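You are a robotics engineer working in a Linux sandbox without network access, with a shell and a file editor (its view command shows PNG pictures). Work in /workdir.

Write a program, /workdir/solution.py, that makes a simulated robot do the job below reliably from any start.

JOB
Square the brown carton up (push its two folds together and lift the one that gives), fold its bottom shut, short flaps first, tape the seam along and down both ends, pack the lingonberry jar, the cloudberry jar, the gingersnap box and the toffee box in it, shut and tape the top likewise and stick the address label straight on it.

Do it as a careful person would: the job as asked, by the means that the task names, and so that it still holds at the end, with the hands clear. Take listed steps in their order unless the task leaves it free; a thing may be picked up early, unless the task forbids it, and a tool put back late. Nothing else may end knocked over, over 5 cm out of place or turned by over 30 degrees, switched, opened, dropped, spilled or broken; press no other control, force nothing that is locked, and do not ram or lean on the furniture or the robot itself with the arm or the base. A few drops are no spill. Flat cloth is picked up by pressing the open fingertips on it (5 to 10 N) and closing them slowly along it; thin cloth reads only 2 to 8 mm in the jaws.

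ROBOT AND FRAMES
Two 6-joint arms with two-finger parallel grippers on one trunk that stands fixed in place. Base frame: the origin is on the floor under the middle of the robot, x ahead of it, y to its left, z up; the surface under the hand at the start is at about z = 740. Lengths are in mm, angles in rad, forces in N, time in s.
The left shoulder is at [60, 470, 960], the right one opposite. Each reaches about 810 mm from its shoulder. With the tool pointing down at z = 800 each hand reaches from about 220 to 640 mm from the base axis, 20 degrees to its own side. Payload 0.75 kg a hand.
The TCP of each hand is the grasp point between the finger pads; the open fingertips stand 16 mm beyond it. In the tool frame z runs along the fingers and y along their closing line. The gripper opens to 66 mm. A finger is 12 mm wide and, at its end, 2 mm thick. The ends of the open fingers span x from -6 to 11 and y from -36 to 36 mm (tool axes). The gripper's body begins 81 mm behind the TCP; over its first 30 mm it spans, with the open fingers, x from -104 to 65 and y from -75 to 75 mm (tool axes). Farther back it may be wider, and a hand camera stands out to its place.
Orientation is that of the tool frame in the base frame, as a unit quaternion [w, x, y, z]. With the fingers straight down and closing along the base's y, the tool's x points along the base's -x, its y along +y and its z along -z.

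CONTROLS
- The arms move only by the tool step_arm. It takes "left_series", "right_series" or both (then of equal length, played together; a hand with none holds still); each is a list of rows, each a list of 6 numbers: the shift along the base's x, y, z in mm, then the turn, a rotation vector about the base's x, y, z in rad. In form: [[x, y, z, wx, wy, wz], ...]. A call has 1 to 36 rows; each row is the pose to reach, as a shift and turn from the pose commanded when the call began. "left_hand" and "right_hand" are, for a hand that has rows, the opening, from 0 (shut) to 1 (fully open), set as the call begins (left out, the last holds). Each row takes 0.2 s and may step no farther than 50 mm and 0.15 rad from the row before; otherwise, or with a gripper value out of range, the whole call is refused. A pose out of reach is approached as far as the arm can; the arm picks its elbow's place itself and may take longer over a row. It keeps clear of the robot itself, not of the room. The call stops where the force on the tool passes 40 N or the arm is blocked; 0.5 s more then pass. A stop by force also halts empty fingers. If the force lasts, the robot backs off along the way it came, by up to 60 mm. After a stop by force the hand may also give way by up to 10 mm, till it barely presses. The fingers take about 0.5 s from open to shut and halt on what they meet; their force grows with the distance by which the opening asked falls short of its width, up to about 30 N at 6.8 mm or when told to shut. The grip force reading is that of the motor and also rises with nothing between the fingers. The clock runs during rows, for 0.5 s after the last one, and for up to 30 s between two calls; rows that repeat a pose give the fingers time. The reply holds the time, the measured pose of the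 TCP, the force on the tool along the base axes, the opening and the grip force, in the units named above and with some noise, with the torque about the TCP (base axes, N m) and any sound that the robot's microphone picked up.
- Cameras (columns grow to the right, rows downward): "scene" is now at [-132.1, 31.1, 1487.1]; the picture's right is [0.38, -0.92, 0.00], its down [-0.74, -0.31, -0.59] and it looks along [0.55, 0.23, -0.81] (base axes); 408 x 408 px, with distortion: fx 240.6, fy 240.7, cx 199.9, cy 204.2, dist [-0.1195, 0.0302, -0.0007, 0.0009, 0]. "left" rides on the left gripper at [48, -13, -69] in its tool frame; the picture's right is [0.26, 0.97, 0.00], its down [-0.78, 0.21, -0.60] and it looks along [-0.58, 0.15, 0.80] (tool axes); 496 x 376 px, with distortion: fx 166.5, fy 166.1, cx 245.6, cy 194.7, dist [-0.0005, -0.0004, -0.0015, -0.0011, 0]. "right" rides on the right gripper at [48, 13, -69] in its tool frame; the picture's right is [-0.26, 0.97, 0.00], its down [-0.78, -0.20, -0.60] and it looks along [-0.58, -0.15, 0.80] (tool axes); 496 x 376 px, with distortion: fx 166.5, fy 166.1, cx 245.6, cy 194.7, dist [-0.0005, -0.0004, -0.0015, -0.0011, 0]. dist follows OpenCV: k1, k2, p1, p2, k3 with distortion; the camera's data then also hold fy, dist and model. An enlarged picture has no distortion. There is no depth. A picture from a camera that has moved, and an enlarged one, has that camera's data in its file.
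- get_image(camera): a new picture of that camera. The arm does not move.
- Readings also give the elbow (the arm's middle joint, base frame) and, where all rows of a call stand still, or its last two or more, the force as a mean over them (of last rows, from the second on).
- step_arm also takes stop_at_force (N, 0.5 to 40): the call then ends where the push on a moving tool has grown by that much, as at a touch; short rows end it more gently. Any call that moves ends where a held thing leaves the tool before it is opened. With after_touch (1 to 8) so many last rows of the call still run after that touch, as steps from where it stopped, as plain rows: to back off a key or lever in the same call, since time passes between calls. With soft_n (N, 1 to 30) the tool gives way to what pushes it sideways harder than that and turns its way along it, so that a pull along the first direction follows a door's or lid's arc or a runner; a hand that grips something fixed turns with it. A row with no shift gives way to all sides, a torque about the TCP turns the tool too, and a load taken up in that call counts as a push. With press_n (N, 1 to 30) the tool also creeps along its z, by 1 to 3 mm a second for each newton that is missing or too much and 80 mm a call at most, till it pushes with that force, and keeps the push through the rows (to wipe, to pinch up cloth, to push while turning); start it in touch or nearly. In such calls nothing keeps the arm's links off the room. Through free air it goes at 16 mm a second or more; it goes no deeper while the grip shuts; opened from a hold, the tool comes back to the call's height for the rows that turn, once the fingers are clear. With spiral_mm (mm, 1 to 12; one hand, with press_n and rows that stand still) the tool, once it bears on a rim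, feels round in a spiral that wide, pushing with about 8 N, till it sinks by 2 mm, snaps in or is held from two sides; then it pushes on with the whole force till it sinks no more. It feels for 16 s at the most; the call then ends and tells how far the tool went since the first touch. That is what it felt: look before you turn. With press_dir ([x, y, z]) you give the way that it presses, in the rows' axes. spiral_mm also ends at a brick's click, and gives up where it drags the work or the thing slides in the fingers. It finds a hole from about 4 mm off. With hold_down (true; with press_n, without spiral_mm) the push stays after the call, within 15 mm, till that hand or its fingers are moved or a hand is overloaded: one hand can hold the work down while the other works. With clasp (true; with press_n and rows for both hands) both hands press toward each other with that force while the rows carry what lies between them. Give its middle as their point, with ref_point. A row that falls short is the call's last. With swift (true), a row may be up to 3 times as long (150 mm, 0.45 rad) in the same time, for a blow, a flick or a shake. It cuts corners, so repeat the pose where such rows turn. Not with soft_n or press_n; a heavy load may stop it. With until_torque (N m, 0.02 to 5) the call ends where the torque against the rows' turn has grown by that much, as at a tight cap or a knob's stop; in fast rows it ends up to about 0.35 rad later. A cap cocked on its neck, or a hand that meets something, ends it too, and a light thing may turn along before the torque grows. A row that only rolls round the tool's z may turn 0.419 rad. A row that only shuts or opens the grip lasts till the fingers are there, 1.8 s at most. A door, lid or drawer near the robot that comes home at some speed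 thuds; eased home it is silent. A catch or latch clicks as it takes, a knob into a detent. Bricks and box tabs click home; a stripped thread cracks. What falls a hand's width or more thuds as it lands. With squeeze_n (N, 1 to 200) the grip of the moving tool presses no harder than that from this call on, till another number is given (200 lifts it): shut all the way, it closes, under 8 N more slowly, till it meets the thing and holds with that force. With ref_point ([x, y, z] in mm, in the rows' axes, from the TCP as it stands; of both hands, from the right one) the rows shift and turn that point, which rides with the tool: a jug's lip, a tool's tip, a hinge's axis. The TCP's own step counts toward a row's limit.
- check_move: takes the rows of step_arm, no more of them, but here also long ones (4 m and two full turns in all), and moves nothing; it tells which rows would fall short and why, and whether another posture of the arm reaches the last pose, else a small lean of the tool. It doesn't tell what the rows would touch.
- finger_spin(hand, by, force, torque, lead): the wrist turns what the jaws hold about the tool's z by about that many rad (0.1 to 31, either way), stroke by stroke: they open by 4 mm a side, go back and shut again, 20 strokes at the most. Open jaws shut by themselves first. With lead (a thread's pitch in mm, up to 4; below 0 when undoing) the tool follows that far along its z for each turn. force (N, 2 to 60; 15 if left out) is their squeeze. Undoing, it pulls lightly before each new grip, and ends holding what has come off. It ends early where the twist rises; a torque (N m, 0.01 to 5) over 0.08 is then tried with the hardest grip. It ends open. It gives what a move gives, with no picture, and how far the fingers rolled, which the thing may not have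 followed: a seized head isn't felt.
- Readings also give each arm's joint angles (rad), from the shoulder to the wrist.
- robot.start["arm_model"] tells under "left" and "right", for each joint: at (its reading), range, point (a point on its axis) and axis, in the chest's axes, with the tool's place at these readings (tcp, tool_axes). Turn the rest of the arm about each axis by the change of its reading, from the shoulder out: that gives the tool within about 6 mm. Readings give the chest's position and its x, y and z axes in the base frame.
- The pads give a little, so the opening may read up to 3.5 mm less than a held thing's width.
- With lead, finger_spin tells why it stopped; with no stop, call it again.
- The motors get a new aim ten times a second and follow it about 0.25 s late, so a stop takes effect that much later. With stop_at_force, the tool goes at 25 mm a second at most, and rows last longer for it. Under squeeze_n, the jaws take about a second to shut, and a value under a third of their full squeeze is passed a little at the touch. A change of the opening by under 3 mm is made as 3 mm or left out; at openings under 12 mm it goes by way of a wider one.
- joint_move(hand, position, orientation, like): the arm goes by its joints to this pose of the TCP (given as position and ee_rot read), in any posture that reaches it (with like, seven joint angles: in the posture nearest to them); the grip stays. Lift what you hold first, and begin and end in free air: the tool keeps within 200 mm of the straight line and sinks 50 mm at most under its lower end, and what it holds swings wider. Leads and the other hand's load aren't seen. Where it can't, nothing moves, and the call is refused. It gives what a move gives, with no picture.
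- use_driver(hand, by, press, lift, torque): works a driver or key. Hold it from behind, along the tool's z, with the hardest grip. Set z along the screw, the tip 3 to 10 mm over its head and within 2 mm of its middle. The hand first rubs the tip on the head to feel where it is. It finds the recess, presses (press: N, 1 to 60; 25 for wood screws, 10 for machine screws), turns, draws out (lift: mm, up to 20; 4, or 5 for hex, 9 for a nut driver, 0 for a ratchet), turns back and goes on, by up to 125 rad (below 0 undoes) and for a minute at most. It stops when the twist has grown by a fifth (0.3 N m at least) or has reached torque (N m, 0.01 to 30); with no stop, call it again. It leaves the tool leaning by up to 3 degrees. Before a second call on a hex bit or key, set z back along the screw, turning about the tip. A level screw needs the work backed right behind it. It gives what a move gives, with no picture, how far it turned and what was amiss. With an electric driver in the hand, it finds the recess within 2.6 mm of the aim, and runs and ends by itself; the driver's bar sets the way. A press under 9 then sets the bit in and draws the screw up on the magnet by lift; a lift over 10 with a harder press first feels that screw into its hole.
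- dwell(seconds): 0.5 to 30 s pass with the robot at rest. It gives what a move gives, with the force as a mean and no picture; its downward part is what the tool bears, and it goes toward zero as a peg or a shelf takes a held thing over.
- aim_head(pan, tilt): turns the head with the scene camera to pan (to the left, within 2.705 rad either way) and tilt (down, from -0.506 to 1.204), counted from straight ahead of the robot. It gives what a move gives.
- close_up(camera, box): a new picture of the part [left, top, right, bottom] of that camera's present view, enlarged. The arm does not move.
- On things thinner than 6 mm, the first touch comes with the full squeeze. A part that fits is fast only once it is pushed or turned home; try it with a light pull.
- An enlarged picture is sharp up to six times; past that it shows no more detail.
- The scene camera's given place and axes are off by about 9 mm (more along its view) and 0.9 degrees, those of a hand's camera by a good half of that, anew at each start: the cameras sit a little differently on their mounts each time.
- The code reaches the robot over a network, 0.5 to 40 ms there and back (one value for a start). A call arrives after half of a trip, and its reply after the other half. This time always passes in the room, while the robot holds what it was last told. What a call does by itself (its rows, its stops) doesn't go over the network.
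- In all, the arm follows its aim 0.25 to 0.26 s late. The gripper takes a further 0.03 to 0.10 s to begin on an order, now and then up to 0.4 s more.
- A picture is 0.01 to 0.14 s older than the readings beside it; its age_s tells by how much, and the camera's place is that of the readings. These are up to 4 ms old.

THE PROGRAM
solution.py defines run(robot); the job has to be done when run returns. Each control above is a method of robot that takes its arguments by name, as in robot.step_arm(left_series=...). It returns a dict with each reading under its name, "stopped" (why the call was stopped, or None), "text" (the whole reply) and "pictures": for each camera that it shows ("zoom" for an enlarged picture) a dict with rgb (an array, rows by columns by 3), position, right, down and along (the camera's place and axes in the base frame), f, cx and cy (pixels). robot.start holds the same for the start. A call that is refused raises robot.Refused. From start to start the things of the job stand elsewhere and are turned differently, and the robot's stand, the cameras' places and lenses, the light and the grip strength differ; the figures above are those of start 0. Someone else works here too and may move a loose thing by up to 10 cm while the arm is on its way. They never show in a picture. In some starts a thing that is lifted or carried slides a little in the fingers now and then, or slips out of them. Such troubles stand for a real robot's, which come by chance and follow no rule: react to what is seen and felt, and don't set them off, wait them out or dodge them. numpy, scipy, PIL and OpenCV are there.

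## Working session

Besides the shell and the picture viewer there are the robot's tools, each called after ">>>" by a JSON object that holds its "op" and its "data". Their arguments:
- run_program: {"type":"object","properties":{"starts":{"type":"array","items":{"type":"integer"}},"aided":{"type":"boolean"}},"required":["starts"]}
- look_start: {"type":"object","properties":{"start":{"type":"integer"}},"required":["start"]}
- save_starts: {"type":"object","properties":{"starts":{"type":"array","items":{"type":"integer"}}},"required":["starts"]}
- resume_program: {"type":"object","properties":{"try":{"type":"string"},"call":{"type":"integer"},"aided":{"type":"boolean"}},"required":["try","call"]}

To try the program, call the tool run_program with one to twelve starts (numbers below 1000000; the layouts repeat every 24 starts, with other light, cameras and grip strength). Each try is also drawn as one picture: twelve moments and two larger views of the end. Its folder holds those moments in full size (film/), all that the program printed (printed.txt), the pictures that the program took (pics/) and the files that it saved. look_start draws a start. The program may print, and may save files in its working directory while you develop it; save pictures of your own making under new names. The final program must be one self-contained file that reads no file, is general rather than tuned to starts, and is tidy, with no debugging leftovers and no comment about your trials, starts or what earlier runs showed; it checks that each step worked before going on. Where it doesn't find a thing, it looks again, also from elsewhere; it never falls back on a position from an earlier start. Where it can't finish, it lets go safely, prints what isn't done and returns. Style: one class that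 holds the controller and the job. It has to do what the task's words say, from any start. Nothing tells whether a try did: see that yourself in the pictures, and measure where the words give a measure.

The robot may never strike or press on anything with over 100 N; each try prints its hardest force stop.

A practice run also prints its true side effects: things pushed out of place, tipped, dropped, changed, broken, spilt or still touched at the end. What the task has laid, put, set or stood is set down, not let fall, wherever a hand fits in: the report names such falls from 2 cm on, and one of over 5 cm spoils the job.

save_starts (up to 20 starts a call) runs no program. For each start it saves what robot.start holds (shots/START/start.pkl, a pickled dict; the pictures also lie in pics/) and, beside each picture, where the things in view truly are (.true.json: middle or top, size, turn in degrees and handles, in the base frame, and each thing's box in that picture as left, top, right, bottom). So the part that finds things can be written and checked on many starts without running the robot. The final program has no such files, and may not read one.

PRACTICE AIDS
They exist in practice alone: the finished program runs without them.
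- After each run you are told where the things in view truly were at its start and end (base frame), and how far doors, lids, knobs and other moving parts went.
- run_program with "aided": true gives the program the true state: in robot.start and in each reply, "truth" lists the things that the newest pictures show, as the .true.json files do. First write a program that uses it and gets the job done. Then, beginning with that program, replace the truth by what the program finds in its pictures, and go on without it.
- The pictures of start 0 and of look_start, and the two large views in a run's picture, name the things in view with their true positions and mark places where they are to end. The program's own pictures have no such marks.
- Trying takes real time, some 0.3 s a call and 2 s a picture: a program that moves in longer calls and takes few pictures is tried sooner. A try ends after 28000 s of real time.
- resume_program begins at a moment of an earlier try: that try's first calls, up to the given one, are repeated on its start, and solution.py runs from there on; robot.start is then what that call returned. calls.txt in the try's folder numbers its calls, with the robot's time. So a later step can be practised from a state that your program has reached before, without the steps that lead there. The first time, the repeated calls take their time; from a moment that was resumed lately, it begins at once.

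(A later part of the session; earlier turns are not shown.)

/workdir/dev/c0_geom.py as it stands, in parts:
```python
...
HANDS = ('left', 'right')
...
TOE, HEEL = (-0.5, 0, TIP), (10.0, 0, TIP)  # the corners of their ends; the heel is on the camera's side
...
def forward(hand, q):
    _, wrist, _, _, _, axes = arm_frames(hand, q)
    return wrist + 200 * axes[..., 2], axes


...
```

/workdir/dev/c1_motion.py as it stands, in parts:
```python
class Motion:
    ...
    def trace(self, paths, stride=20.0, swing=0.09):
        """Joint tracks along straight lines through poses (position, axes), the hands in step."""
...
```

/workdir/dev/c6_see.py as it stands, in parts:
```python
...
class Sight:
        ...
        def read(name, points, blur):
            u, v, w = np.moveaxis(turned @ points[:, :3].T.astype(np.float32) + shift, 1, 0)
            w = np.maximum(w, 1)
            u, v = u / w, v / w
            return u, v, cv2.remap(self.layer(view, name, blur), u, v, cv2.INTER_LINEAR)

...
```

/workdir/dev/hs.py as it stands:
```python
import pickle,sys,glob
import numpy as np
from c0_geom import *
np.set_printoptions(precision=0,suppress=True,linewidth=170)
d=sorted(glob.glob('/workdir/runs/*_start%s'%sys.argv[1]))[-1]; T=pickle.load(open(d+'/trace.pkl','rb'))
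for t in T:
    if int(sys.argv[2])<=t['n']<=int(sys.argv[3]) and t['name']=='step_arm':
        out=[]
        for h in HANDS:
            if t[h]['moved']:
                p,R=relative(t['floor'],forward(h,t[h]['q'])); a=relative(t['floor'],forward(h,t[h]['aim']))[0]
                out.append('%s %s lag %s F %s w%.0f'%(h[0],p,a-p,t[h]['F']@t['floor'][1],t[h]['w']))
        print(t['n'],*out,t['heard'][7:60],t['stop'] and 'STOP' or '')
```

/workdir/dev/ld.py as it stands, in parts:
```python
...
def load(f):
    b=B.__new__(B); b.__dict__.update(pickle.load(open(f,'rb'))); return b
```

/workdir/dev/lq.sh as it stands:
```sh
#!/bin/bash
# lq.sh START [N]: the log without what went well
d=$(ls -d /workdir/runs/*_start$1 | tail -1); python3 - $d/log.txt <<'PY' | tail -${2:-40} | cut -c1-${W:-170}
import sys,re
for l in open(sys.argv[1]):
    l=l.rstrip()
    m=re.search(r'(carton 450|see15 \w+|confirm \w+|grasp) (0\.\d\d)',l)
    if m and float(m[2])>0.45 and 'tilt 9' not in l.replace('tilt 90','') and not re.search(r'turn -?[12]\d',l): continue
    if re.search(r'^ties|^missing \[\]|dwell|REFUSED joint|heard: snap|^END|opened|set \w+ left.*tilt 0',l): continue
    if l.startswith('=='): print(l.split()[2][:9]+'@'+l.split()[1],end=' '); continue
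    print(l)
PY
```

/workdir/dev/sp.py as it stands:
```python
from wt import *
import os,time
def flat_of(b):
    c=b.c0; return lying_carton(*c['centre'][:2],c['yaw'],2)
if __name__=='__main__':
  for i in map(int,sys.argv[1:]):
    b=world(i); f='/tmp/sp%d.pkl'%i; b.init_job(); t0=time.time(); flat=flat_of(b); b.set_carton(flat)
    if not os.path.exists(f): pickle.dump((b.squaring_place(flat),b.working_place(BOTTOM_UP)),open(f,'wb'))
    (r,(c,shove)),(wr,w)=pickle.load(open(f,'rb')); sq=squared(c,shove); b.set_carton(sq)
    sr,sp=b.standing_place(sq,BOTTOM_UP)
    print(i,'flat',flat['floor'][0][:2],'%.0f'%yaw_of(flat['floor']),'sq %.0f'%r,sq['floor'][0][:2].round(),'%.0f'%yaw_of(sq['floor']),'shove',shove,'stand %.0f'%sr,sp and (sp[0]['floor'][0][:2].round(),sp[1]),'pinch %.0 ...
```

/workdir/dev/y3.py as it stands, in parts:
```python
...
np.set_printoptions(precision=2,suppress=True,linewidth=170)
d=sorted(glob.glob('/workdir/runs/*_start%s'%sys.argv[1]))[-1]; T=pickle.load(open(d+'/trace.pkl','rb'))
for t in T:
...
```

>>> {"op": "run_program", "data": {"starts": [147,149,151,154,156,157,158,159], "aided": true}}

```text
start 147: the program ran to its end; ended at 1172 s after 590 calls; force stops 0; side effects: none; picture: runs/116_start147/film.png
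truly, at the start (base frame, mm): lingonberry jar middle [386.0, 222.0, 781.0], turned -89.0 degrees; brown carton inside top [365.0, -94.0, 813.0], turned -109.0 degrees; cloudberry jar middle [388.0, 112.0, 781.0], turned -89.0 degrees; gingersnap box middle [299.0, 220.0, 768.0], turned -89.0 degrees; toffee box middle [301.0, 110.0, 765.0], turned -89.0 degrees; address label middle [518.0, 107.0, 815.0], turned -86.0 degrees; brown carton left bottom flap middle [339.0, -54.0, 748.0], turned to 0.0 degrees (shut 90.0, open 0.0); brown carton front bottom flap middle [325.0, -81.0, 742.0], turned to 0.0 degrees (shut 90.0, open 0.0); brown carton back bottom flap middle [280.0, -213.0, 751.0], turned to 0.0 degrees (shut 90.0, open 0.0); brown carton left wall middle [417.0, -80.0, 748.0], turned to 2.0 degrees (shut 90.0, open 0.0); brown carton back wall middle [361.0, -241.0, 751.0], turned to 178.0 degrees (shut 90.0, open 0.0); preserve board middle [345.0, 166.0, 744.0], turned -89.0 degrees; brown carton left top flap middle [495.0, -107.0, 748.0], turned to 0.0 degrees (shut 90.0, open 0.0); brown carton front top flap middle [488.0, -137.0, 742.0], turned to 0.0 degrees (shut 90.0, open 0.0); brown carton back top flap middle [443.0, -269.0, 751.0], turned to 0.0 degrees (shut 90.0, open 0.0); label feeder middle [544.0, 108.0, 777.0], turned -86.0 degrees
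truly, at the end (base frame, mm): brown carton middle [396.0, -91.0, 792.0], turned -55.0 degrees; lingonberry jar middle [321.0, -148.0, 776.0], turned -88.0 degrees; address label middle [312.0, -146.0, 845.0], turned -145.0 degrees; blue tape gun middle [428.0, -457.0, 769.0], turned 12.0 degrees; brown carton right top flap middle [376.0, -190.0, 839.0], turned to 90.0 degrees (shut 90.0, open 0.0); brown carton right wall middle [398.0, -218.0, 792.0], turned to 87.2 degrees (shut 90.0, open 0.0); brown carton back top flap middle [312.0, -159.0, 843.0], turned to 90.3 degrees (shut 90.0, open 0.0)
truly, parts that move: brown carton left bottom flap turns from 90 (shut) to 0 (open) degrees: 0 at the start, 0 to 157.1 on the way, 89.7 at the end; brown carton front bottom flap turns from 90 (shut) to 0 (open) degrees: 0 at the start, -1.8 to 90.4 on the way, 90 at the end; brown carton back bottom flap turns from 90 (shut) to 0 (open) degrees: 0 at the start, -1.5 to 90.6 on the way, 90 at the end; brown carton left wall turns from 90 (shut) to 0 (open) degrees: 2 at the start, 2 to 135.1 on the way, 87.2 at the end; brown carton back wall turns from 90 (shut) to 0 (open) degrees: 178 at the start, 45 to 178 on the way, 92.7 at the end; brown carton left top flap turns from 90 (shut) to 0 (open) degrees: 0 at the start, 0 to 132.1 on the way, 90 at the end; brown carton front top flap turns from 90 (shut) to 0 (open) degrees: 0 at the start, -103.2 to 90.7 on the way, 90.2 at the end; brown carton back top flap turns from 90 (shut) to 0 (open) degrees: 0 at the start, -112.6 to 90.4 on the way, 90.3 at the end
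END

start 149: the program ran to its end; ended at 1136 s after 591 calls; force stops 0; side effects: none; picture: runs/116_start149/film.png
truly, at the start (base frame, mm): brown carton middle [440.0, -160.0, 742.0], turned -99.0 degrees; lingonberry jar middle [428.0, 331.0, 781.0], turned -86.0 degrees; brown carton inside top [396.0, -153.0, 813.0], turned -99.0 degrees; cloudberry jar middle [435.0, 221.0, 781.0], turned -86.0 degrees; gingersnap box middle [342.0, 325.0, 768.0], turned -86.0 degrees; toffee box middle [349.0, 215.0, 765.0], turned -86.0 degrees; address label middle [534.0, 130.0, 815.0], turned -90.0 degrees; preserve board middle [390.0, 273.0, 744.0], turned -86.0 degrees; brown carton left bottom flap middle [363.0, -117.0, 748.0], turned to 0.0 degrees (shut 90.0, open 0.0); brown carton front bottom flap middle [355.0, -147.0, 742.0], turned to 0.0 degrees (shut 90.0, open 0.0); brown carton left wall middle [445.0, -130.0, 748.0], turned to 2.0 degrees (shut 90.0, open 0.0); label feeder middle [560.0, 130.0, 777.0], turned -90.0 degrees; brown carton back bottom flap middle [334.0, -285.0, 751.0], turned to 0.0 degrees (shut 90.0, open 0.0); brown carton left top flap middle [526.0, -142.0, 748.0], turned to 0.0 degrees (shut 90.0, open 0.0); brown carton back wall middle [419.0, -298.0, 751.0], turned to 178.0 degrees (shut 90.0, open 0.0); brown carton front top flap middle [526.0, -173.0, 742.0], turned to 0.0 degrees (shut 90.0, open 0.0)
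truly, at the end (base frame, mm): brown carton middle [402.0, -91.0, 792.0], turned -55.0 degrees; lingonberry jar middle [323.0, -149.0, 776.0], turned -99.0 degrees; address label middle [320.0, -143.0, 845.0], turned -145.0 degrees; blue tape gun middle [427.0, -508.0, 769.0], turned 5.0 degrees; brown carton right top flap middle [382.0, -189.0, 839.0], turned to 90.0 degrees (shut 90.0, open 0.0); brown carton right wall middle [403.0, -217.0, 792.0], turned to 87.9 degrees (shut 90.0, open 0.0); brown carton back top flap middle [317.0, -157.0, 843.0], turned to 90.3 degrees (shut 90.0, open 0.0); preserve board middle [390.0, 273.0, 744.0], turned -86.0 degrees
truly, parts that move: brown carton left bottom flap turns from 90 (shut) to 0 (open) degrees: 0 at the start, 0 to 149.9 on the way, 89.7 at the end; brown carton front bottom flap turns from 90 (shut) to 0 (open) degrees: 0 at the start, -1.6 to 90.5 on the way, 90 at the end; brown carton left wall turns from 90 (shut) to 0 (open) degrees: 2 at the start, 2 to 135.1 on the way, 87.9 at the end; brown carton back bottom flap turns from 90 (shut) to 0 (open) degrees: 0 at the start, -1.5 to 90.6 on the way, 90 at the end; brown carton left top flap turns from 90 (shut) to 0 (open) degrees: 0 at the start, 0 to 132.6 on the way, 90 at the end; brown carton back wall turns from 90 (shut) to 0 (open) degrees: 178 at the start, 45 to 178 on the way, 92.1 at the end; brown carton front top flap turns from 90 (shut) to 0 (open) degrees: 0 at the start, -104.1 to 91 on the way, 90.3 at the end; brown carton back top flap turns from 90 (shut) to 0 (open) degrees: 0 at the start, -114.3 to 90.4 on the way, 90.3 at the end
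END

start 151: the program ran to its end; ended at 353 s after 193 calls; force stops 0; side effects: none; picture: runs/116_start151/film.png
truly, at the start (base frame, mm): brown carton middle [352.0, -208.0, 742.0], turned -103.0 degrees; lingonberry jar middle [360.0, 133.0, 781.0], turned -94.0 degrees; brown carton inside top [309.0, -198.0, 813.0], turned -103.0 degrees; cloudberry jar middle [352.0, 23.0, 781.0], turned -94.0 degrees; gingersnap box middle [273.0, 139.0, 768.0], turned -94.0 degrees; toffee box middle [265.0, 29.0, 765.0], turned -94.0 degrees; address label middle [467.0, 62.0, 815.0], turned -88.0 degrees; preserve board middle [314.0, 81.0, 744.0], turned -94.0 degrees; brown carton left wall middle [359.0, -178.0, 748.0], turned to 2.0 degrees (shut 90.0, open 0.0); brown carton back wall middle [322.0, -344.0, 751.0], turned to 178.0 degrees (shut 90.0, open 0.0); brown carton left top flap middle [439.0, -196.0, 748.0], turned to 0.0 degrees (shut 90.0, open 0.0); brown carton front top flap middle [437.0, -227.0, 742.0], turned to 0.0 degrees (shut 90.0, open 0.0); brown carton back top flap middle [406.0, -363.0, 751.0], turned to 0.0 degrees (shut 90.0, open 0.0); brown carton left bottom flap middle [278.0, -161.0, 748.0], turned to 0.0 degrees (shut 90.0, open 0.0); brown carton front bottom flap middle [268.0, -189.0, 742.0], turned to 0.0 degrees (shut 90.0, open 0.0); brown carton back bottom flap middle [238.0, -326.0, 751.0], turned to 0.0 degrees (shut 90.0, open 0.0)
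truly, at the end (base frame, mm): brown carton middle [413.0, -190.0, 742.0], turned -72.0 degrees; lingonberry jar middle [360.0, 133.0, 781.0], turned -94.0 degrees; brown carton inside top [371.0, -204.0, 813.0], turned -72.0 degrees; cloudberry jar middle [352.0, 23.0, 781.0], turned -94.0 degrees; gingersnap box middle [273.0, 139.0, 768.0], turned -94.0 degrees; toffee box middle [265.0, 29.0, 765.0], turned -94.0 degrees; address label middle [467.0, 62.0, 815.0], turned -88.0 degrees; blue tape gun middle [380.0, -584.0, 769.0], turned 9.0 degrees; brown carton back bottom flap middle [376.0, -350.0, 751.0], turned to 0.0 degrees (shut 90.0, open 0.0); brown carton back wall middle [457.0, -323.0, 751.0], turned to 178.0 degrees (shut 90.0, open 0.0)
truly, parts that move: brown carton left wall turns from 90 (shut) to 0 (open) degrees: 2 at the start, 2 to 10.3 on the way, 2 at the end; brown carton back wall turns from 90 (shut) to 0 (open) degrees: 178 at the start, 169.7 to 178 on the way, 178 at the end; brown carton left top flap turns from 90 (shut) to 0 (open) degrees: 0 at the start, 0 to 0 on the way, 0 at the end; brown carton front top flap turns from 90 (shut) to 0 (open) degrees: 0 at the start, 0 to 0.1 on the way, 0.1 at the end; brown carton back top flap turns from 90 (shut) to 0 (open) degrees: 0 at the start, 0 to 0 on the way, 0 at the end; brown carton left bottom flap turns from 90 (shut) to 0 (open) degrees: 0 at the start, 0 to 0 on the way, 0 at the end; brown carton front bottom flap turns from 90 (shut) to 0 (open) degrees: 0 at the start, 0 to 0.1 on the way, 0.1 at the end; brown carton back bottom flap turns from 90 (shut) to 0 (open) degrees: 0 at the start, 0 to 0 on the way, 0 at the end
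END

start 154: the program ran to its end; ended at 351 s after 232 calls; force stops 0; side effects: none; picture: runs/116_start154/film.png
truly, at the start (base frame, mm): brown carton middle [390.0, -224.0, 742.0], turned -64.0 degrees; lingonberry jar middle [351.0, 146.0, 781.0], turned -93.0 degrees; brown carton inside top [350.0, -244.0, 813.0], turned -64.0 degrees; cloudberry jar middle [346.0, 37.0, 781.0], turned -93.0 degrees; gingersnap box middle [264.0, 150.0, 768.0], turned -93.0 degrees; toffee box middle [259.0, 40.0, 765.0], turned -93.0 degrees; address label middle [458.0, 92.0, 815.0], turned -87.0 degrees; preserve board middle [306.0, 93.0, 744.0], turned -93.0 degrees; label feeder middle [484.0, 93.0, 777.0], turned -87.0 degrees; brown carton left wall middle [376.0, -197.0, 748.0], turned to 2.0 degrees (shut 90.0, open 0.0); brown carton left bottom flap middle [302.0, -234.0, 748.0], turned to 0.0 degrees (shut 90.0, open 0.0); brown carton front bottom flap middle [312.0, -262.0, 742.0], turned to 0.0 degrees (shut 90.0, open 0.0); brown carton left top flap middle [450.0, -161.0, 748.0], turned to 0.0 degrees (shut 90.0, open 0.0); brown carton front top flap middle [467.0, -186.0, 742.0], turned to 0.0 degrees (shut 90.0, open 0.0); brown carton back wall middle [452.0, -349.0, 751.0], turned to 178.0 degrees (shut 90.0, open 0.0); brown carton back bottom flap middle [374.0, -388.0, 751.0], turned to 0.0 degrees (shut 90.0, open 0.0)
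truly, at the end (base frame, mm): brown carton middle [402.0, -228.0, 742.0], turned -66.0 degrees; lingonberry jar middle [351.0, 146.0, 781.0], turned -93.0 degrees; brown carton inside top [361.0, -247.0, 813.0], turned -66.0 degrees; cloudberry jar middle [346.0, 37.0, 781.0], turned -93.0 degrees; gingersnap box middle [264.0, 150.0, 768.0], turned -93.0 degrees; toffee box middle [259.0, 40.0, 765.0], turned -93.0 degrees; address label middle [458.0, 92.0, 815.0], turned -87.0 degrees; blue tape gun middle [428.0, -595.0, 769.0], turned 5.0 degrees; brown carton back bottom flap middle [381.0, -391.0, 751.0], turned to 0.0 degrees (shut 90.0, open 0.0); brown carton back wall middle [460.0, -356.0, 751.0], turned to 178.0 degrees (shut 90.0, open 0.0); brown carton front bottom flap middle [323.0, -264.0, 742.0], turned to 0.1 degrees (shut 90.0, open 0.0); brown carton left bottom flap middle [314.0, -235.0, 748.0], turned to 0.0 degrees (shut 90.0, open 0.0)
truly, parts that move: brown carton left wall turns from 90 (shut) to 0 (open) degrees: 2 at the start, 2 to 10 on the way, 2 at the end; brown carton left bottom flap turns from 90 (shut) to 0 (open) degrees: 0 at the start, 0 to 0 on the way, 0 at the end; brown carton front bottom flap turns from 90 (shut) to 0 (open) degrees: 0 at the start, 0 to 0.1 on the way, 0.1 at the end; brown carton left top flap turns from 90 (shut) to 0 (open) degrees: 0 at the start, 0 to 0 on the way, 0 at the end; brown carton front top flap turns from 90 (shut) to 0 (open) degrees: 0 at the start, 0 to 0.1 on the way, 0 at the end; brown carton back wall turns from 90 (shut) to 0 (open) degrees: 178 at the start, 170 to 178 on the way, 178 at the end; brown carton back bottom flap turns from 90 (shut) to 0 (open) degrees: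 0 at the start, 0 to 0 on the way, 0 at the end; brown carton back top flap turns from 90 (shut) to 0 (open) degrees: 0 at the start, 0 to 0 on the way, 0 at the end
END

start 156: the program ran to its end; ended at 846 s after 493 calls; force stops 0; side effects: none; picture: runs/116_start156/film.png
truly, at the start (base frame, mm): brown carton middle [307.0, -49.0, 742.0], turned -79.0 degrees; lingonberry jar middle [232.0, 338.0, 781.0], turned 84.0 degrees; brown carton inside top [263.0, -58.0, 813.0], turned -79.0 degrees; cloudberry jar middle [244.0, 447.0, 781.0], turned 84.0 degrees; gingersnap box middle [318.0, 328.0, 768.0], turned 84.0 degrees; toffee box middle [331.0, 438.0, 765.0], turned 84.0 degrees; address label middle [446.0, 340.0, 815.0], turned -113.0 degrees; brown carton left wall middle [301.0, -20.0, 748.0], turned to 2.0 degrees (shut 90.0, open 0.0); brown carton left bottom flap middle [220.0, -35.0, 748.0], turned to 0.0 degrees (shut 90.0, open 0.0); brown carton left top flap middle [382.0, -4.0, 748.0], turned to 0.0 degrees (shut 90.0, open 0.0); brown carton front bottom flap middle [222.0, -66.0, 742.0], turned to 0.0 degrees (shut 90.0, open 0.0); brown carton front top flap middle [392.0, -33.0, 742.0], turned to 0.0 degrees (shut 90.0, open 0.0); preserve board middle [280.0, 388.0, 744.0], turned 84.0 degrees; brown carton back wall middle [333.0, -187.0, 751.0], turned to 178.0 degrees (shut 90.0, open 0.0); brown carton back bottom flap middle [248.0, -203.0, 751.0], turned to 0.0 degrees (shut 90.0, open 0.0); brown carton back top flap middle [418.0, -171.0, 751.0], turned to 0.0 degrees (shut 90.0, open 0.0)
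truly, at the end (base frame, mm): brown carton middle [452.0, -89.0, 792.0], turned -63.0 degrees; lingonberry jar middle [427.0, -104.0, 777.0], turned -128.0 degrees; brown carton inside top [388.0, -121.0, 748.0], turned -63.0 degrees; cloudberry jar middle [244.0, 447.0, 781.0], turned 83.0 degrees; gingersnap box middle [395.0, -188.0, 767.0], turned -153.0 degrees; toffee box middle [391.0, -63.0, 765.0], turned -149.0 degrees; address label middle [446.0, 340.0, 815.0], turned -113.0 degrees; preserve board middle [280.0, 388.0, 744.0], turned 83.0 degrees; blue tape gun middle [315.0, -345.0, 769.0], turned 33.0 degrees; brown carton right top flap middle [436.0, -216.0, 875.0], turned to -1.3 degrees (shut 90.0, open 0.0); yellow t-shirt middle [557.0, -569.0, 781.0], its own corners (two of the hem, then the upper outer ends) [[561.0, -633.0, 745.0], [561.0, -580.0, 745.0], [661.0, -548.0, 745.0], [482.0, -626.0, 745.0]], the middle of its top edge [569.0, -503.0, 746.0], 18% lying open; label feeder middle [470.0, 330.0, 777.0], turned -113.0 degrees; brown carton back top flap middle [298.0, -175.0, 858.0], turned to -64.5 degrees (shut 90.0, open 0.0); washing tub middle [570.0, -577.0, 775.0], turned 0.0 degrees; brown carton right wall middle [436.0, -215.0, 792.0], turned to 87.3 degrees (shut 90.0, open 0.0)
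truly, parts that move: brown carton left wall turns from 90 (shut) to 0 (open) degrees: 2 at the start, 2 to 135.1 on the way, 87.3 at the end; brown carton left bottom flap turns from 90 (shut) to 0 (open) degrees: 0 at the start, 0 to 158.3 on the way, 89.9 at the end; brown carton left top flap turns from 90 (shut) to 0 (open) degrees: 0 at the start, 0 to 0 on the way, 0 at the end; brown carton front bottom flap turns from 90 (shut) to 0 (open) degrees: 0 at the start, -6.5 to 90.5 on the way, 90.2 at the end; brown carton front top flap turns from 90 (shut) to 0 (open) degrees: 0 at the start, -104.9 to 1.6 on the way, -59.6 at the end; brown carton back wall turns from 90 (shut) to 0 (open) degrees: 178 at the start, 45 to 178 on the way, 92.7 at the end; brown carton back bottom flap turns from 90 (shut) to 0 (open) degrees: 0 at the start, -1.5 to 90.5 on the way, 90 at the end; brown carton back top flap turns from 90 (shut) to 0 (open) degrees: 0 at the start, -112.6 to 2.2 on the way, -64.5 at the end
EXC KeyError('mishaps') [('run', 2729), ('run', 2747), ('run', 2039), ('do_job', 2025), ('let_everything_go', 2705)]

start 157: the program ran to its end; ended at 1215 s after 622 calls; force stops 1, the hardest at 40 N; side effects: none; picture: runs/116_start157/film.png
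truly, at the start (base frame, mm): brown carton middle [348.0, -205.0, 742.0], turned -83.0 degrees; lingonberry jar middle [304.0, -1.0, 781.0], turned 94.0 degrees; brown carton inside top [303.0, -210.0, 813.0], turned -83.0 degrees; cloudberry jar middle [296.0, 109.0, 781.0], turned 94.0 degrees; gingersnap box middle [391.0, 5.0, 768.0], turned 94.0 degrees; toffee box middle [383.0, 115.0, 765.0], turned 94.0 degrees; address label middle [504.0, 106.0, 815.0], turned -87.0 degrees; preserve board middle [342.0, 57.0, 744.0], turned 94.0 degrees; brown carton back wall middle [365.0, -344.0, 751.0], turned to 178.0 degrees (shut 90.0, open 0.0); brown carton back top flap middle [451.0, -333.0, 751.0], turned to 0.0 degrees (shut 90.0, open 0.0); brown carton back bottom flap middle [279.0, -354.0, 751.0], turned to 0.0 degrees (shut 90.0, open 0.0); brown carton front top flap middle [433.0, -194.0, 742.0], turned to 0.0 degrees (shut 90.0, open 0.0); label feeder middle [530.0, 107.0, 777.0], turned -87.0 degrees; brown carton left wall middle [344.0, -175.0, 748.0], turned to 2.0 degrees (shut 90.0, open 0.0); brown carton left top flap middle [426.0, -165.0, 748.0], turned to 0.0 degrees (shut 90.0, open 0.0); brown carton front bottom flap middle [262.0, -216.0, 742.0], turned to 0.0 degrees (shut 90.0, open 0.0)
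truly, at the end (base frame, mm): brown carton middle [413.0, -133.0, 792.0], turned -55.0 degrees; lingonberry jar middle [335.0, -192.0, 776.0], turned 162.0 degrees; address label middle [329.0, -189.0, 845.0], turned -145.0 degrees; blue tape gun middle [381.0, -572.0, 769.0], turned 12.0 degrees; brown carton right top flap middle [392.0, -232.0, 839.0], turned to 89.9 degrees (shut 90.0, open 0.0); brown carton back top flap middle [328.0, -200.0, 843.0], turned to 90.2 degrees (shut 90.0, open 0.0); brown carton right wall middle [413.0, -261.0, 792.0], turned to 87.2 degrees (shut 90.0, open 0.0); brown carton back wall middle [298.0, -220.0, 792.0], turned to 92.8 degrees (shut 90.0, open 0.0)
truly, parts that move: brown carton back wall turns from 90 (shut) to 0 (open) degrees: 178 at the start, 45 to 178 on the way, 92.8 at the end; brown carton back top flap turns from 90 (shut) to 0 (open) degrees: 0 at the start, -111.3 to 90.4 on the way, 90.2 at the end; brown carton back bottom flap turns from 90 (shut) to 0 (open) degrees: 0 at the start, -1.5 to 90.4 on the way, 90 at the end; brown carton front top flap turns from 90 (shut) to 0 (open) degrees: 0 at the start, -104.2 to 90.7 on the way, 90.2 at the end; brown carton left wall turns from 90 (shut) to 0 (open) degrees: 2 at the start, 2 to 135.1 on the way, 87.2 at the end; brown carton left top flap turns from 90 (shut) to 0 (open) degrees: 0 at the start, 0 to 136.6 on the way, 89.9 at the end; brown carton front bottom flap turns from 90 (shut) to 0 (open) degrees: 0 at the start, -3.9 to 90.4 on the way, 90 at the end; brown carton left bottom flap turns from 90 (shut) to 0 (open) degrees: 0 at the start, 0 to 146 on the way, 89.7 at the end
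END

start 158: the program ran to its end; ended at 1163 s after 623 calls; force stops 0; side effects: parcel left is still touched; picture: runs/116_start158/film.png
truly, at the start (base frame, mm): brown carton middle [413.0, -78.0, 742.0], turned -80.0 degrees; lingonberry jar middle [403.0, 296.0, 781.0], turned -87.0 degrees; brown carton inside top [369.0, -85.0, 813.0], turned -80.0 degrees; cloudberry jar middle [409.0, 186.0, 781.0], turned -87.0 degrees; gingersnap box middle [317.0, 292.0, 768.0], turned -87.0 degrees; toffee box middle [322.0, 182.0, 765.0], turned -87.0 degrees; address label middle [529.0, 271.0, 815.0], turned -111.0 degrees; brown carton left bottom flap middle [327.0, -62.0, 748.0], turned to 0.0 degrees (shut 90.0, open 0.0); brown carton left wall middle [408.0, -48.0, 748.0], turned to 2.0 degrees (shut 90.0, open 0.0); brown carton front bottom flap middle [328.0, -92.0, 742.0], turned to 0.0 degrees (shut 90.0, open 0.0); brown carton left top flap middle [490.0, -35.0, 748.0], turned to 0.0 degrees (shut 90.0, open 0.0); brown carton front top flap middle [499.0, -64.0, 742.0], turned to 0.0 degrees (shut 90.0, open 0.0); brown carton back bottom flap middle [352.0, -230.0, 751.0], turned to 0.0 degrees (shut 90.0, open 0.0); brown carton back wall middle [437.0, -216.0, 751.0], turned to 178.0 degrees (shut 90.0, open 0.0); preserve board middle [364.0, 239.0, 744.0], turned -87.0 degrees; brown carton back top flap middle [522.0, -202.0, 751.0], turned to 0.0 degrees (shut 90.0, open 0.0)
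truly, at the end (base frame, mm): brown carton middle [334.0, -113.0, 792.0], turned -35.0 degrees; lingonberry jar middle [282.0, -195.0, 776.0], turned -74.0 degrees; address label middle [327.0, -123.0, 845.0], turned -127.0 degrees; blue tape gun middle [396.0, -418.0, 769.0], turned 6.0 degrees; brown carton right top flap middle [349.0, -213.0, 839.0], turned to 89.9 degrees (shut 90.0, open 0.0); brown carton back top flap middle [278.0, -206.0, 843.0], turned to 89.7 degrees (shut 90.0, open 0.0); brown carton back wall middle [257.0, -235.0, 792.0], turned to 92.8 degrees (shut 90.0, open 0.0); brown carton right wall middle [379.0, -232.0, 792.0], turned to 87.2 degrees (shut 90.0, open 0.0); brown carton front top flap middle [314.0, -143.0, 843.0], turned to 90.2 degrees (shut 90.0, open 0.0)
truly, parts that move: brown carton left bottom flap turns from 90 (shut) to 0 (open) degrees: 0 at the start, 0 to 156.7 on the way, 89.7 at the end; brown carton left wall turns from 90 (shut) to 0 (open) degrees: 2 at the start, 2 to 135 on the way, 87.2 at the end; brown carton front bottom flap turns from 90 (shut) to 0 (open) degrees: 0 at the start, -2 to 90.4 on the way, 90 at the end; brown carton left top flap turns from 90 (shut) to 0 (open) degrees: 0 at the start, 0 to 134 on the way, 90 at the end; brown carton front top flap turns from 90 (shut) to 0 (open) degrees: 0 at the start, -107.2 to 90.7 on the way, 90.2 at the end; brown carton back bottom flap turns from 90 (shut) to 0 (open) degrees: 0 at the start, -1.8 to 90.4 on the way, 90 at the end; brown carton back wall turns from 90 (shut) to 0 (open) degrees: 178 at the start, 45 to 178 on the way, 92.8 at the end; brown carton back top flap turns from 90 (shut) to 0 (open) degrees: 0 at the start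, -111.2 to 90.4 on the way, 89.7 at the end
END

start 159: the program ran to its end; ended at 1155 s after 579 calls; force stops 0; side effects: none; picture: runs/116_start159/film.png
truly, at the start (base frame, mm): brown carton middle [337.0, -141.0, 742.0], turned -82.0 degrees; lingonberry jar middle [389.0, 210.0, 781.0], turned -84.0 degrees; brown carton inside top [293.0, -147.0, 813.0], turned -82.0 degrees; cloudberry jar middle [401.0, 101.0, 781.0], turned -84.0 degrees; gingersnap box middle [303.0, 201.0, 768.0], turned -84.0 degrees; toffee box middle [315.0, 91.0, 765.0], turned -84.0 degrees; address label middle [519.0, 170.0, 815.0], turned -92.0 degrees; brown carton left wall middle [333.0, -111.0, 748.0], turned to 2.0 degrees (shut 90.0, open 0.0); brown carton left top flap middle [415.0, -100.0, 748.0], turned to 0.0 degrees (shut 90.0, open 0.0); brown carton left bottom flap middle [251.0, -122.0, 748.0], turned to 0.0 degrees (shut 90.0, open 0.0); brown carton front top flap middle [423.0, -129.0, 742.0], turned to 0.0 degrees (shut 90.0, open 0.0); brown carton front bottom flap middle [252.0, -153.0, 742.0], turned to 0.0 degrees (shut 90.0, open 0.0); brown carton back wall middle [356.0, -280.0, 751.0], turned to 178.0 degrees (shut 90.0, open 0.0); brown carton back top flap middle [442.0, -268.0, 751.0], turned to 0.0 degrees (shut 90.0, open 0.0); brown carton back bottom flap middle [270.0, -291.0, 751.0], turned to 0.0 degrees (shut 90.0, open 0.0); preserve board middle [353.0, 151.0, 744.0], turned -84.0 degrees
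truly, at the end (base frame, mm): brown carton middle [408.0, -84.0, 792.0], turned -54.0 degrees; lingonberry jar middle [328.0, -146.0, 776.0], turned -152.0 degrees; address label middle [325.0, -140.0, 845.0], turned -145.0 degrees; blue tape gun middle [405.0, -471.0, 769.0], turned 3.0 degrees; brown carton right top flap middle [389.0, -183.0, 839.0], turned to 89.9 degrees (shut 90.0, open 0.0); brown carton right wall middle [411.0, -211.0, 792.0], turned to 88.0 degrees (shut 90.0, open 0.0); brown carton back top flap middle [323.0, -151.0, 843.0], turned to 90.3 degrees (shut 90.0, open 0.0)
truly, parts that move: brown carton left wall turns from 90 (shut) to 0 (open) degrees: 2 at the start, 2 to 135.1 on the way, 88 at the end; brown carton left top flap turns from 90 (shut) to 0 (open) degrees: 0 at the start, 0 to 132.4 on the way, 89.9 at the end; brown carton left bottom flap turns from 90 (shut) to 0 (open) degrees: 0 at the start, 0 to 154.4 on the way, 89.7 at the end; brown carton front top flap turns from 90 (shut) to 0 (open) degrees: 0 at the start, -103.2 to 90.9 on the way, 90.2 at the end; brown carton front bottom flap turns from 90 (shut) to 0 (open) degrees: 0 at the start, -1.4 to 90.4 on the way, 90 at the end; brown carton back wall turns from 90 (shut) to 0 (open) degrees: 178 at the start, 45 to 178 on the way, 92 at the end; brown carton back top flap turns from 90 (shut) to 0 (open) degrees: 0 at the start, -113 to 90.4 on the way, 90.3 at the end; brown carton back bottom flap turns from 90 (shut) to 0 (open) degrees: 0 at the start, -1.5 to 90.4 on the way, 90 at the end
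END
```

```bash
cd /workdir/dev; for s in 151 154; do echo "--- $s"; W=150 ./lq.sh $s 200 | tail -22; done; echo; echo --- 156; W=150 ./lq.sh 156 200 | tail -32; echo --- 158;  W=150 ./lq.sh 158 200 | tail -24
```

```text
--- 151
drag@42 square_up@55    pick square the carton up 6 {'left': (0, 66, 38), 'right': (0, 62, 0)}
square_up@76    pick square the carton up 6 {'left': (0, 66, 38), 'right': (0, 62, 0)}
square_up@95    pick square the carton up 5 {'left': (0, 66, 38), 'right': (0, 62, 0)}
square_up@115    pick square the carton up 3 {'left': (0, 66, 38), 'right': (0, 62, 0)}
square_up@137    pick square the carton up 5 {'left': (-25, 62, 20), 'right': (-25, 62, 0)}
square_up@158    pick square the carton up 5 {'left': (-25, 62, 20), 'right': (-25, 62, 0)}
drag@180 square_up@193 Not done: square the carton up, shut and tape the bottom, pack the gingersnap box, pack the toffee box, pack the lingonberry ja
--- 154
square_up@42    pick square the carton up 4 {'left': (25, 62, 20), 'right': (25, 62, 0)}
square_up@66    pick square the carton up 6 {'left': (25, 62, 20), 'right': (25, 62, 0)}
square_up@91    pick square the carton up 7 {'left': (25, 62, 20), 'right': (25, 62, 0)}
square_up@131    pick square the carton up 6 {'left': (25, 62, 20), 'right': (25, 62, 0)}
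square_up@155    pick square the carton up 5 {'left': (25, 62, 20), 'right': (25, 62, 0)}
square_up@180    pick square the carton up 4 {'left': (25, 62, 20), 'right': (25, 62, 0)}
drag@219 square_up@232 Not done: square the carton up, shut and tape the bottom, pack the gingersnap box, pack the toffee box, pack the lingonberry ja

--- 156
231   grasp 0.62 turn -15 err [-10.  -3.  -1.] w 21.8
   pick put the tape gun back -4 (6, 6)
  >> 232 right hand out of reach, approached as far as the arm can: row 13 (row 13: the arm would meet the robot's body; short by 5.0 mm and 0.017 rad
  >> 233 right hand out of reach, approached as far as the arm can: row 1 (row 1: the arm would meet the robot's body; short by 5.0 mm and 0.07 rad)
  >> 234 right hand out of reach, approached as far as the arm can: row 1 (row 1: the arm would meet the robot's body; short by 2.0 mm and 0.07 rad)
Mishap: the right hand is held up.
245    see15 gun 0.28 [ 309. -360.] [ -9. -16.   0.] -10 tilt 0
247    see150 gun 0.81 [ 306. -343.] [-13.   1.   0.] -1 tilt 0
256   tape [22. 25. 25.]
roll_over@256    pick clasp the carton 6 {'left': (0, 56), 'right': (55, 33)}
stand_up@285 stand_up@297 splay@309 pack@317 pack@333 338    confirm ginger 0.39 [266.  23.] [-4. -4.  0.] -1 tilt 0
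350    set ginger right [ 61. -18.  27.] -89 tilt 0
pack@354 pack@372 377    confirm toffee 0.43 [277.  35.] [-7. -4.  0.] 1 tilt 0
389    set toffee right [-52.  35.  25.] -85 tilt 0
391   packed toffee 0.45
pack@392   >> 406 left hand out of reach, approached as far as the arm can: row 1 (row 1: the arm can't take that pose from this posture; short by 0.0
pack@409 427    set cloudb right [-1. 54. 37.] -64 tilt 0
pack@430   >> 434 left hand out of reach, approached as far as the arm can: row 2 (row 2: the arm would meet the robot's body; short by 4.0 mm and 0.0
  >> 437 left hand out of reach, approached as far as the arm can: row 2 (row 2: the arm would meet the robot's body; short by 6.0 mm and 0.0 rad)
  >> 438 left hand out of reach, approached as far as the arm can: row 2 (row 2: the arm would meet the robot's body; short by 10.0 mm and 0.017 rad)
Mishap: the left hand is held up.
pack@450   >> 454 left hand out of reach, approached as far as the arm can: row 2 (row 2: the arm would meet the robot's body; short by 4.0 mm and 0.0
  >> 457 left hand out of reach, approached as far as the arm can: row 2 (row 2: the arm would meet the robot's body; short by 5.0 mm and 0.0 rad)
  >> 458 left hand out of reach, approached as far as the arm can: row 2 (row 2: the arm would meet the robot's body; short by 10.0 mm and 0.017 rad)
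Mishap: the left hand is held up.
pack@470   >> 474 left hand out of reach, approached as far as the arm can: row 2 (row 2: the arm would meet the robot's body; short by 4.0 mm and 0.0
  >> 475 left hand out of reach, approached as far as the arm can: row 4 (row 4: the arm would meet the robot's body; short by 4.0 mm and 0.017 rad)
  >> 478 left hand out of reach, approached as far as the arm can: row 3 (row 3: the arm would meet the robot's body; short by 9.0 mm and 0.0 rad)
  >> 479 left hand out of reach, approached as far as the arm can: row 1 (row 1: the arm would meet the robot's body; short by 5.0 mm and 0.017 rad)
Mishap: the left hand is held up.
pack@491 Mishap: there is no room to take the lingonberry jar.
EXC KeyError('mishaps') [('run', 2729), ('run', 2747), ('run', 2039), ('do_job', 2025), ('let_everything_go', 2705)]
--- 158
roll_over@231    pick clasp the carton 7 {'left': (0, 56), 'right': (70, 33)}
stand_up@260    pick carry the carton 7 1
splay@276 pack@284 pack@301 318    set toffee right [ 55. -24.  25.] 90 tilt 0
pack@322 pack@338 354    set ginger right [-61.  10.  27.] -86 tilt 0
356   packed ginger 0.44
pack@357 pack@374 392    set cloudb right [-2. 33. 37.] 207 tilt 0
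pack@395 STOP 404 stopped in row 3 (left hand): the held thing left the tool; the commanded pose is now the
pack@414   >> 430 right hand out of reach, approached as far as the arm can: row 1 (row 1: the arm can't take that pose from this posture; short by 0.
432    set lingon right [ -2. -38.  36.] -40 tilt 0
fold_shor@435 fold_long@445 461 868s carton 800 0.52 [ 353. -148.] -53 lean 92 [40. 93. 48. 90.] | err [1. 2.] -0 tilt 90 lean 93 [41. 92. 47. 88.]
tape@461 465    confirm gun 0.42 [ 389. -420.] [-1.  1.  0.] 1 tilt 0
467    confirm gun 0.35 [ 384. -422.] [-5. -1.  0.] 0 tilt 0
   pick put the tape gun back 8 (6, 6)
   pick put the tape gun back 6 (6, 6)
label@543 562   feeder 0.03
598 1135s carton 450 0.16 [ 334. -156.] -64 lean 92 [90. 90. 90. 90.] | err [21. 40.] -28 tilt 90 lean 93 [90. 90. 90. 90.]
600 1135s carton 800 0.38 [ 293. -178.] -35 lean 93 [90. 91. 91. 90.] | err [ 1. -1.] 1 tilt 90 lean 93 [90. 90. 90. 90.]
602 1135s carton 1300 0.38 [ 754. -206.] -15 lean 94 [90. 90. 90. 90.] | err [391. 246.] 21 tilt 90 lean 93 [90. 90. 90. 90.]
Mishap: the carton is not to be seen.
611 1146s carton 450 0.16 [ 335. -156.] -64 lean 93 [90. 90. 91. 90.] | err [21. 41.] -28 tilt 90 lean 93 [90. 90. 90. 90.]
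613 1146s carton 800 0.38 [ 293. -178.] -35 lean 93 [38. 91. 51. 91.] | err [ 1. -1.] 1 tilt 90 lean 93 [90. 90. 90. 90.]
615 1146s carton 1300 0.38 [ 754. -206.] -15 lean 94 [90. 90. 90. 90.] | err [391. 246.] 21 tilt 90 lean 93 [90. 90. 90. 90.]
Giving up: the carton is not to be seen.
Not done: stick the label on.
```

```bash
cd /workdir/dev; cat sq.py | head -30; python3 hs.py 151 56 76; python3 hs.py 154 44 66; d=$(ls -d ../runs/*_start151|tail -1); grep "carton 450\|opened" $d/log.txt | cut -c1-140
```

```text
from sp import *
for i in map(int,sys.argv[1:]):
    b=world(i); b.init_job(); flat=flat_of(b); b.set_carton(flat); t=time.time(); self=b
    x, y = within(flat['floor'], (vec(70, 0, 0), np.eye(3)))[0][:2]; yaw = yaw_of(flat['floor'])
    print(i,'flat mid',round(x),round(y),round(yaw),'gun',b.gun[0][:2])
    moves = list(itertools.product(range(330, 491, 40), range(-120, 121, 40), {-90, -80, -70, -100, round(yaw)}))
    least = min(self.foot_room(flat, [flat['frame']]) - 1, 8); out=[]
    for u,v,w in moves:
        c=lying_carton(u - 70 * cos(w), y + v - 70 * sin(w), w, 2)
        if self.foot_room(flat, [between(flat['frame'], c['frame'], t) for t in (0.3, 0.6, 1)]) < least: continue
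        r=[(b.room_for(b.square_ways(c,s),0,-6),s) for s in(45,0,80)]
        if max(r)[0]<-6: continue
        d=b.room_for(b.drag_ways(flat,c),66,-12); s=max(r)[1]
        out.append((round(max(r)[0]),max(-99,round(max(d,-99))),(u,v,w,s),round(max(-99,b.standing_place(squared(c,s),BOTTOM_UP)[0])),round(max(-99,b.turning_place(squared(c,s),BOTTOM_UP)[0]))))
    for o in sorted(out,key=lambda o:-min(o[0],max(o[3:])))[:9]: print('  sq %d drag %d'%o[:2],o[2],'stand %d turn %d'%o[3:])
    print('%.0fs'%(time.time()-t))
56 l [-125.   -4.   76.] lag [ 2.  0. -2.] F [-19.  -2.   3.] w0 r [262.   1.  78.] lag [-0. -1. -1.] F [ -5. -11.   3.] w0  
58 l [-122.   -5.   44.] lag [ 1.  0. -4.] F [-18.  -2.   3.] w0 r [261.   0.  43.] lag [-1. -0. -2.] F [2. 4. 3.] w0  
59 l [-121.   -6.   27.] lag [ 0.  2. -2.] F [-19.  -2.   4.] w0 r [259.  -2.  26.] lag [1. 2. 0.] F [ -4. -11.   5.] w0  
60 l [-120.   -6.   28.] lag [-2.  2. -5.] F [-10.  -1.   4.] w0 r [259.  -0.  24.] lag [ 1.  0. -1.] F [-3. -7.  5.] w0  
61 l [-120.   -6.   25.] lag [-1.  2. -3.] F [-12.  -2.   5.] w0 r [259.  -1.  23.] lag [ 1.  1. -1.] F [-4. -8.  5.] w0  
62 l [-120.   -6.   23.] lag [-1.  2. -4.] F [-15.  -1.   5.] w0 r [259.  -0.  21.] lag [ 1.  0. -1.] F [ -4. -12.   4.] w0  
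63 l [-120.   -6.   23.] lag [-1.  2. -6.] F [-11.  -2.   7.] w0 r [259.  -0.  19.] lag [ 1.  0. -1.] F [ -5. -11.   5.] w0  
64 r [259.   1.  19.] lag [ 1. -1. -3.] F [-0. -5.  8.] w0  
65 r [259.   1.  19.] lag [ 1. -1. -5.] F [ 1. -5. 12.] w0  
66 l [-120.   -5.   25.] lag [-1.  1. -5.] F [20.  3. -7.] w0 r [261.   1.  23.] lag [-1. -1. -1.] F [ 6. 10. -9.] w0  
67 r [258.   0.  23.] lag [ 1. -0. -2.] F [ -5. -11.   4.] w0  
68 r [259.  -0.  20.] lag [1. 0. 1.] F [ -7. -11.   5.] w0  
69 l [-109.   -6.   24.] lag [ 4.  1. -4.] F [-32.  -3.   8.] w0 r [250.  -0.  21.] lag [-7.  0.  1.] F [13. 13. -6.] w0  
71 l [-107.   -3.   23.] lag [ 6. -2. -3.] F [9. 1. 0.] w0 r [243.   1. 100.] lag [-16.  -1.  -5.] F [ 9. -2. -4.] w0  
73 l [-125.   -5.   23.] lag [ 1.  1. -3.] F [22.  2. -6.] w0 r [263.   0.  27.] lag [-1. -0. -2.] F [ -8. -13.   3.] w0  
74 l [-125.   -3.   84.] lag [ 1. -2. -4.] F [ 3.  1. -5.] w0 r [264.   1.  87.] lag [-2. -1. -1.] F [-1. -2. -7.] w0  
75 l [-712.  133.  349.] lag [ 2. -0.  1.] F [1. 8. 4.] w0 r [ 276. -201.  349.] lag [-1.  1.  1.] F [ 5. 10.  4.] w0  
45 l [-123.   22.   43.] lag [ 0.  1. -2.] F [-19.   2.   4.] w0 r [260.  27.  42.] lag [-0. -2. -1.] F [3. 4. 4.] w0  
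46 l [-123.   21.   27.] lag [-1.  1. -2.] F [-20.   2.   5.] w0 r [259.  24.  25.] lag [1. 1. 1.] F [ -7. -11.   4.] w0  
47 l [-122.   21.   27.] lag [-1.  1. -3.] F [-12.   2.   4.] w0 r [260.  26.  24.] lag [ 0. -1.  0.] F [-5. -9.  4.] w0  
48 l [-122.   21.   24.] lag [-1.  1. -3.] F [-11.   1.   5.] w0 r [260.  26.  22.] lag [ 0. -1. -1.] F [ -7. -11.   3.] w0  
49 l [-122.   21.   21.] lag [-1.  1. -2.] F [-15.   1.   4.] w0 r [260.  27.  20.] lag [-0. -2. -0.] F [-6. -9.  3.] w0  
50 l [-122.   21.   19.] lag [-1.  1. -2.] F [-14.   1.   5.] w0 r [260.  27.  19.] lag [-1. -2. -1.] F [ -6. -11.   5.] w0  
51 l [-122.   21.   17.] lag [-1.  1. -1.] F [-16.   3.   5.] w0 r [261.  27.  20.] lag [-1. -2. -4.] F [ -8. -14.   7.] w0  
52 l [-122.   21.   16.] lag [-1.  1. -2.] F [-16.   1.   4.] w0  
53 l [-122.   21.   15.] lag [-1.  1. -3.] F [-21.   2.   6.] w0  
54 l [-121.   21.   15.] lag [-2.  1. -6.] F [-19.   2.   6.] w0  
55 l [-120.   20.   17.] lag [-3.  3. -4.] F [17. -2. -7.] w0 r [261.  28.  26.] lag [-1. -3. -3.] F [ 8. 14. -6.] w0  
56 r [259.  24.  22.] lag [1. 1. 1.] F [ -8. -11.   3.] w0  
57 r [259.  24.  22.] lag [1. 1. 0.] F [-10. -12.   4.] w0  
58 l [-108.   21.   15.] lag [ 0.  2. -2.] F [-31.   3.   7.] w0 r [250.  25.  25.] lag [-7. -0. -2.] F [14. 14. -6.] w0  
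60 l [-107.   21.   15.] lag [-1.  1. -2.] F [18. -2. -6.] w0 r [223.  26.  98.] lag [-0. -1. -2.] F [ 7.  8. -5.] w0  
62 r [223.  26. 127.] lag [-0. -1. -1.] F [-0. -1. -6.] w0  
63 l [-122.   21.   16.] lag [-2.  1. -3.] F [20. -1. -8.] w0 r [222.  25. 116.] lag [-1. -0. -1.] F [3. 2. 4.] w0  
64 l [-124.   19.   75.] lag [-1.  2. -2.] F [ 8. -1. -6.] w0 r [222.  25. 177.] lag [-1. -0. -1.] F [-1. -2. -7.] w0  
65 l [-701.  254.  349.] lag [-0. -0.  1.] F [4. 9. 5.] w0 r [ 229. -213.  350.] lag [-0.  0.  0.] F [4. 8. 3.] w0  
55 116s carton 450 0.56 [ 402. -195.] -71 lean 2 [-7. -6.  4.  2.] | err [2. 1.] 0 tilt 0 lean 2 [0. 0. 0. 0.]
72   opened [0.27, 0.23, 0.23]  err [ 1. -2.] 0 tilt 13 lean 2 [0. 0. 0. 0.]
76 152s carton 450 0.57 [ 405. -196.] -72 lean 2 [-9. -8.  4.  2.] | err [3. 2.] -0 tilt 0 lean 2 [0. 0. 0. 0.]
91   opened [0.25, 0.23, 0.23]  err [-1. -1.] 1 tilt 12 lean 6 [0. 0. 0. 0.]
95 187s carton 450 0.57 [ 410. -198.] -72 lean 2 [-10.  -9.   5.   2.] | err [3. 1.] 1 tilt 0 lean 2 [0. 0. 0. 0.]
111   opened [0.26, 0.24, 0.22]  err [-1.  0.] 1 tilt 13 lean 2 [0. 0. 0. 0.]
115 223s carton 450 0.58 [ 413. -201.] -72 lean 2 [-9. -9.  5.  2.] | err [3. 2.] 1 tilt 0 lean 2 [0. 0. 0. 0.]
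133   opened [0.26, 0.24, 0.24]  err [ 2. -1.] 1 tilt 13 lean 2 [0. 0. 0. 0.]
137 261s carton 450 0.57 [ 416. -202.] -72 lean 2 [-11. -11.   6.   3.] | err [3. 2.] 0 tilt 0 lean 2 [0. 0. 0. 0.]
154   opened [0.26, 0.24, 0.21]  err [-1.  1.] 0 tilt 10 lean 10 [0. 0. 0. 0.]
158 298s carton 450 0.58 [ 417. -204.] -72 lean 2 [-11. -10.   5.   3.] | err [3. 2.] 0 tilt 0 lean 2 [0. 0. 0. 0.]
175   opened [0.19, 0.19, 0.2]  err [-8.  2.] -1 tilt 1 lean 2 [0. 0. 0. 0.]
180 335s carton 450 0.56 [ 418. -215.] -71 lean 2 [-9. -9.  4.  2.] | err [3. 2.] 1 tilt 0 lean 2 [0. 0. 0. 0.]
193 353s carton 450 0.56 [ 415. -193.] -72 lean 2 [-6. -4.  3.  1.] | err [2. 1.] 1 tilt 0 lean 2 [0. 0. 0. 0.]
```

```bash
cd /workdir/dev; cat > y5.py <<'EOF'
import pickle,sys,glob,re
import numpy as np
from c0_geom import *
np.set_printoptions(precision=0,suppress=True,linewidth=170)
for d in sorted(glob.glob('/workdir/runs/11[4-9]_start*')+glob.glob('/workdir/runs/12*_start*')):
    if len(sys.argv)>1 and not any(a in d for a in sys.argv[1:]): continue
    L=open(d+'/log.txt').read(); T={t['n']:t for t in pickle.load(open(d+'/trace.pkl','rb'))}
    for n,sc,lean in re.findall(r'^(\d+) +opened (\[.*?\]).* lean (\d+)',L,re.M)[:2]:
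        n=int(n); k=n-2; out=[]
        while k in T and len(out)<9 and (T[k]['name']=='dwell' or T[k]['left']['moved']):
            t=T[k]; k-=1
            if t['name']=='dwell': out.append('dw'); continue
            P={h:forward(h,t[h]['q']) for h in HANDS}; A={h:forward(h,t[h]['aim']) for h in HANDS}
            ac=lambda P:np.linalg.norm(np.subtract(*[p+r@TOE for p,r in P.values()]))
            out.append('%.0f/%.0f:%.0f,%.0f%s'%(ac(P),ac(P)-ac(A),*[np.linalg.norm(t[h]['F']) for h in HANDS],'S'*bool(t['stop'])))
        print(d[-3:],'lean',lean,*out[::-1])
EOF
python3 y5.py
```

```text
144 lean 2 342/7:23,14 342/10:23,18 342/13:23,17 342/16:24,17 333/11:19,11
144 lean 36 341/21:24,21 341/25:24,19 341/27:25,20 341/31:25,22 340/33:26,22 340/36:25,25 340/39:25,25 340/43:24,26 dw
145 lean 37 343/17:22,17 343/20:22,20 343/23:21,19 342/25:21,23 342/29:21,23 342/32:21,21 342/35:21,23 341/37:23,27 341/40:21,26
146 lean 37 343/21:21,20 344/24:21,22 344/27:21,24 343/30:21,26 343/33:21,24 342/35:20,27 342/38:21,28 342/41:21,28 dw
148 lean 35 342/22:15,14 342/25:16,14 341/28:16,16 341/30:17,18 340/33:16,18 341/36:17,20 341/39:19,20 340/42:18,21 dw
149 lean 38 342/16:25,15 342/19:13,17 342/22:15,18 342/25:16,20 342/28:16,22 341/31:17,23 341/34:21,27 341/37:20,28 340/39:20,30
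150 lean 36 347/19:29,21 347/21:29,23 346/24:28,24 346/27:29,26 346/30:28,26 346/33:28,28 346/36:28,29 346/39:28,33 dw
152 lean 37 345/22:20,15 345/26:20,18 345/28:22,20 344/31:20,20 343/33:19,22 343/36:20,25 343/39:21,27 343/42:21,28 dw
153 lean 37 341/21:17,21 341/24:19,22 340/27:18,24 340/30:18,25 340/32:16,26 340/35:17,28 339/38:18,30 339/41:18,30 dw
147 lean 35 340/14:22,20 340/18:22,23 341/21:24,24 341/24:24,24 340/27:25,27 341/31:27,29 341/34:27,31 341/37:28,34 dw
149 lean 36 342/23:21,17 342/26:20,21 341/28:22,22 341/31:23,25 341/34:24,27 342/37:24,28 341/40:23,30 341/43:23,31 dw
151 lean 2 346/11:33,20 dw
151 lean 6 346/11:36,20 dw
154 lean 2 343/8:32,21 dw
154 lean 10 342/7:34,19 341/9:32,21 dw
156 lean 36 342/22:19,18 341/25:20,18 341/28:22,21 341/31:22,22 341/34:22,23 341/37:23,25 340/39:23,25 340/42:23,27 dw
157 lean 36 343/17:26,22 342/19:26,24 342/22:25,26 342/26:24,27 341/28:25,28 341/31:24,30 342/35:23,31 341/37:23,32 dw
158 lean 36 340/23:18,18 339/25:18,20 339/28:19,20 338/31:18,21 338/34:19,21 338/37:19,22 338/40:19,24 337/43:20,22 dw
159 lean 38 343/21:24,25 341/22:25,24 342/25:24,26 342/29:24,27 342/31:24,28 341/34:24,29 340/36:23,30 340/39:24,31 dw
```

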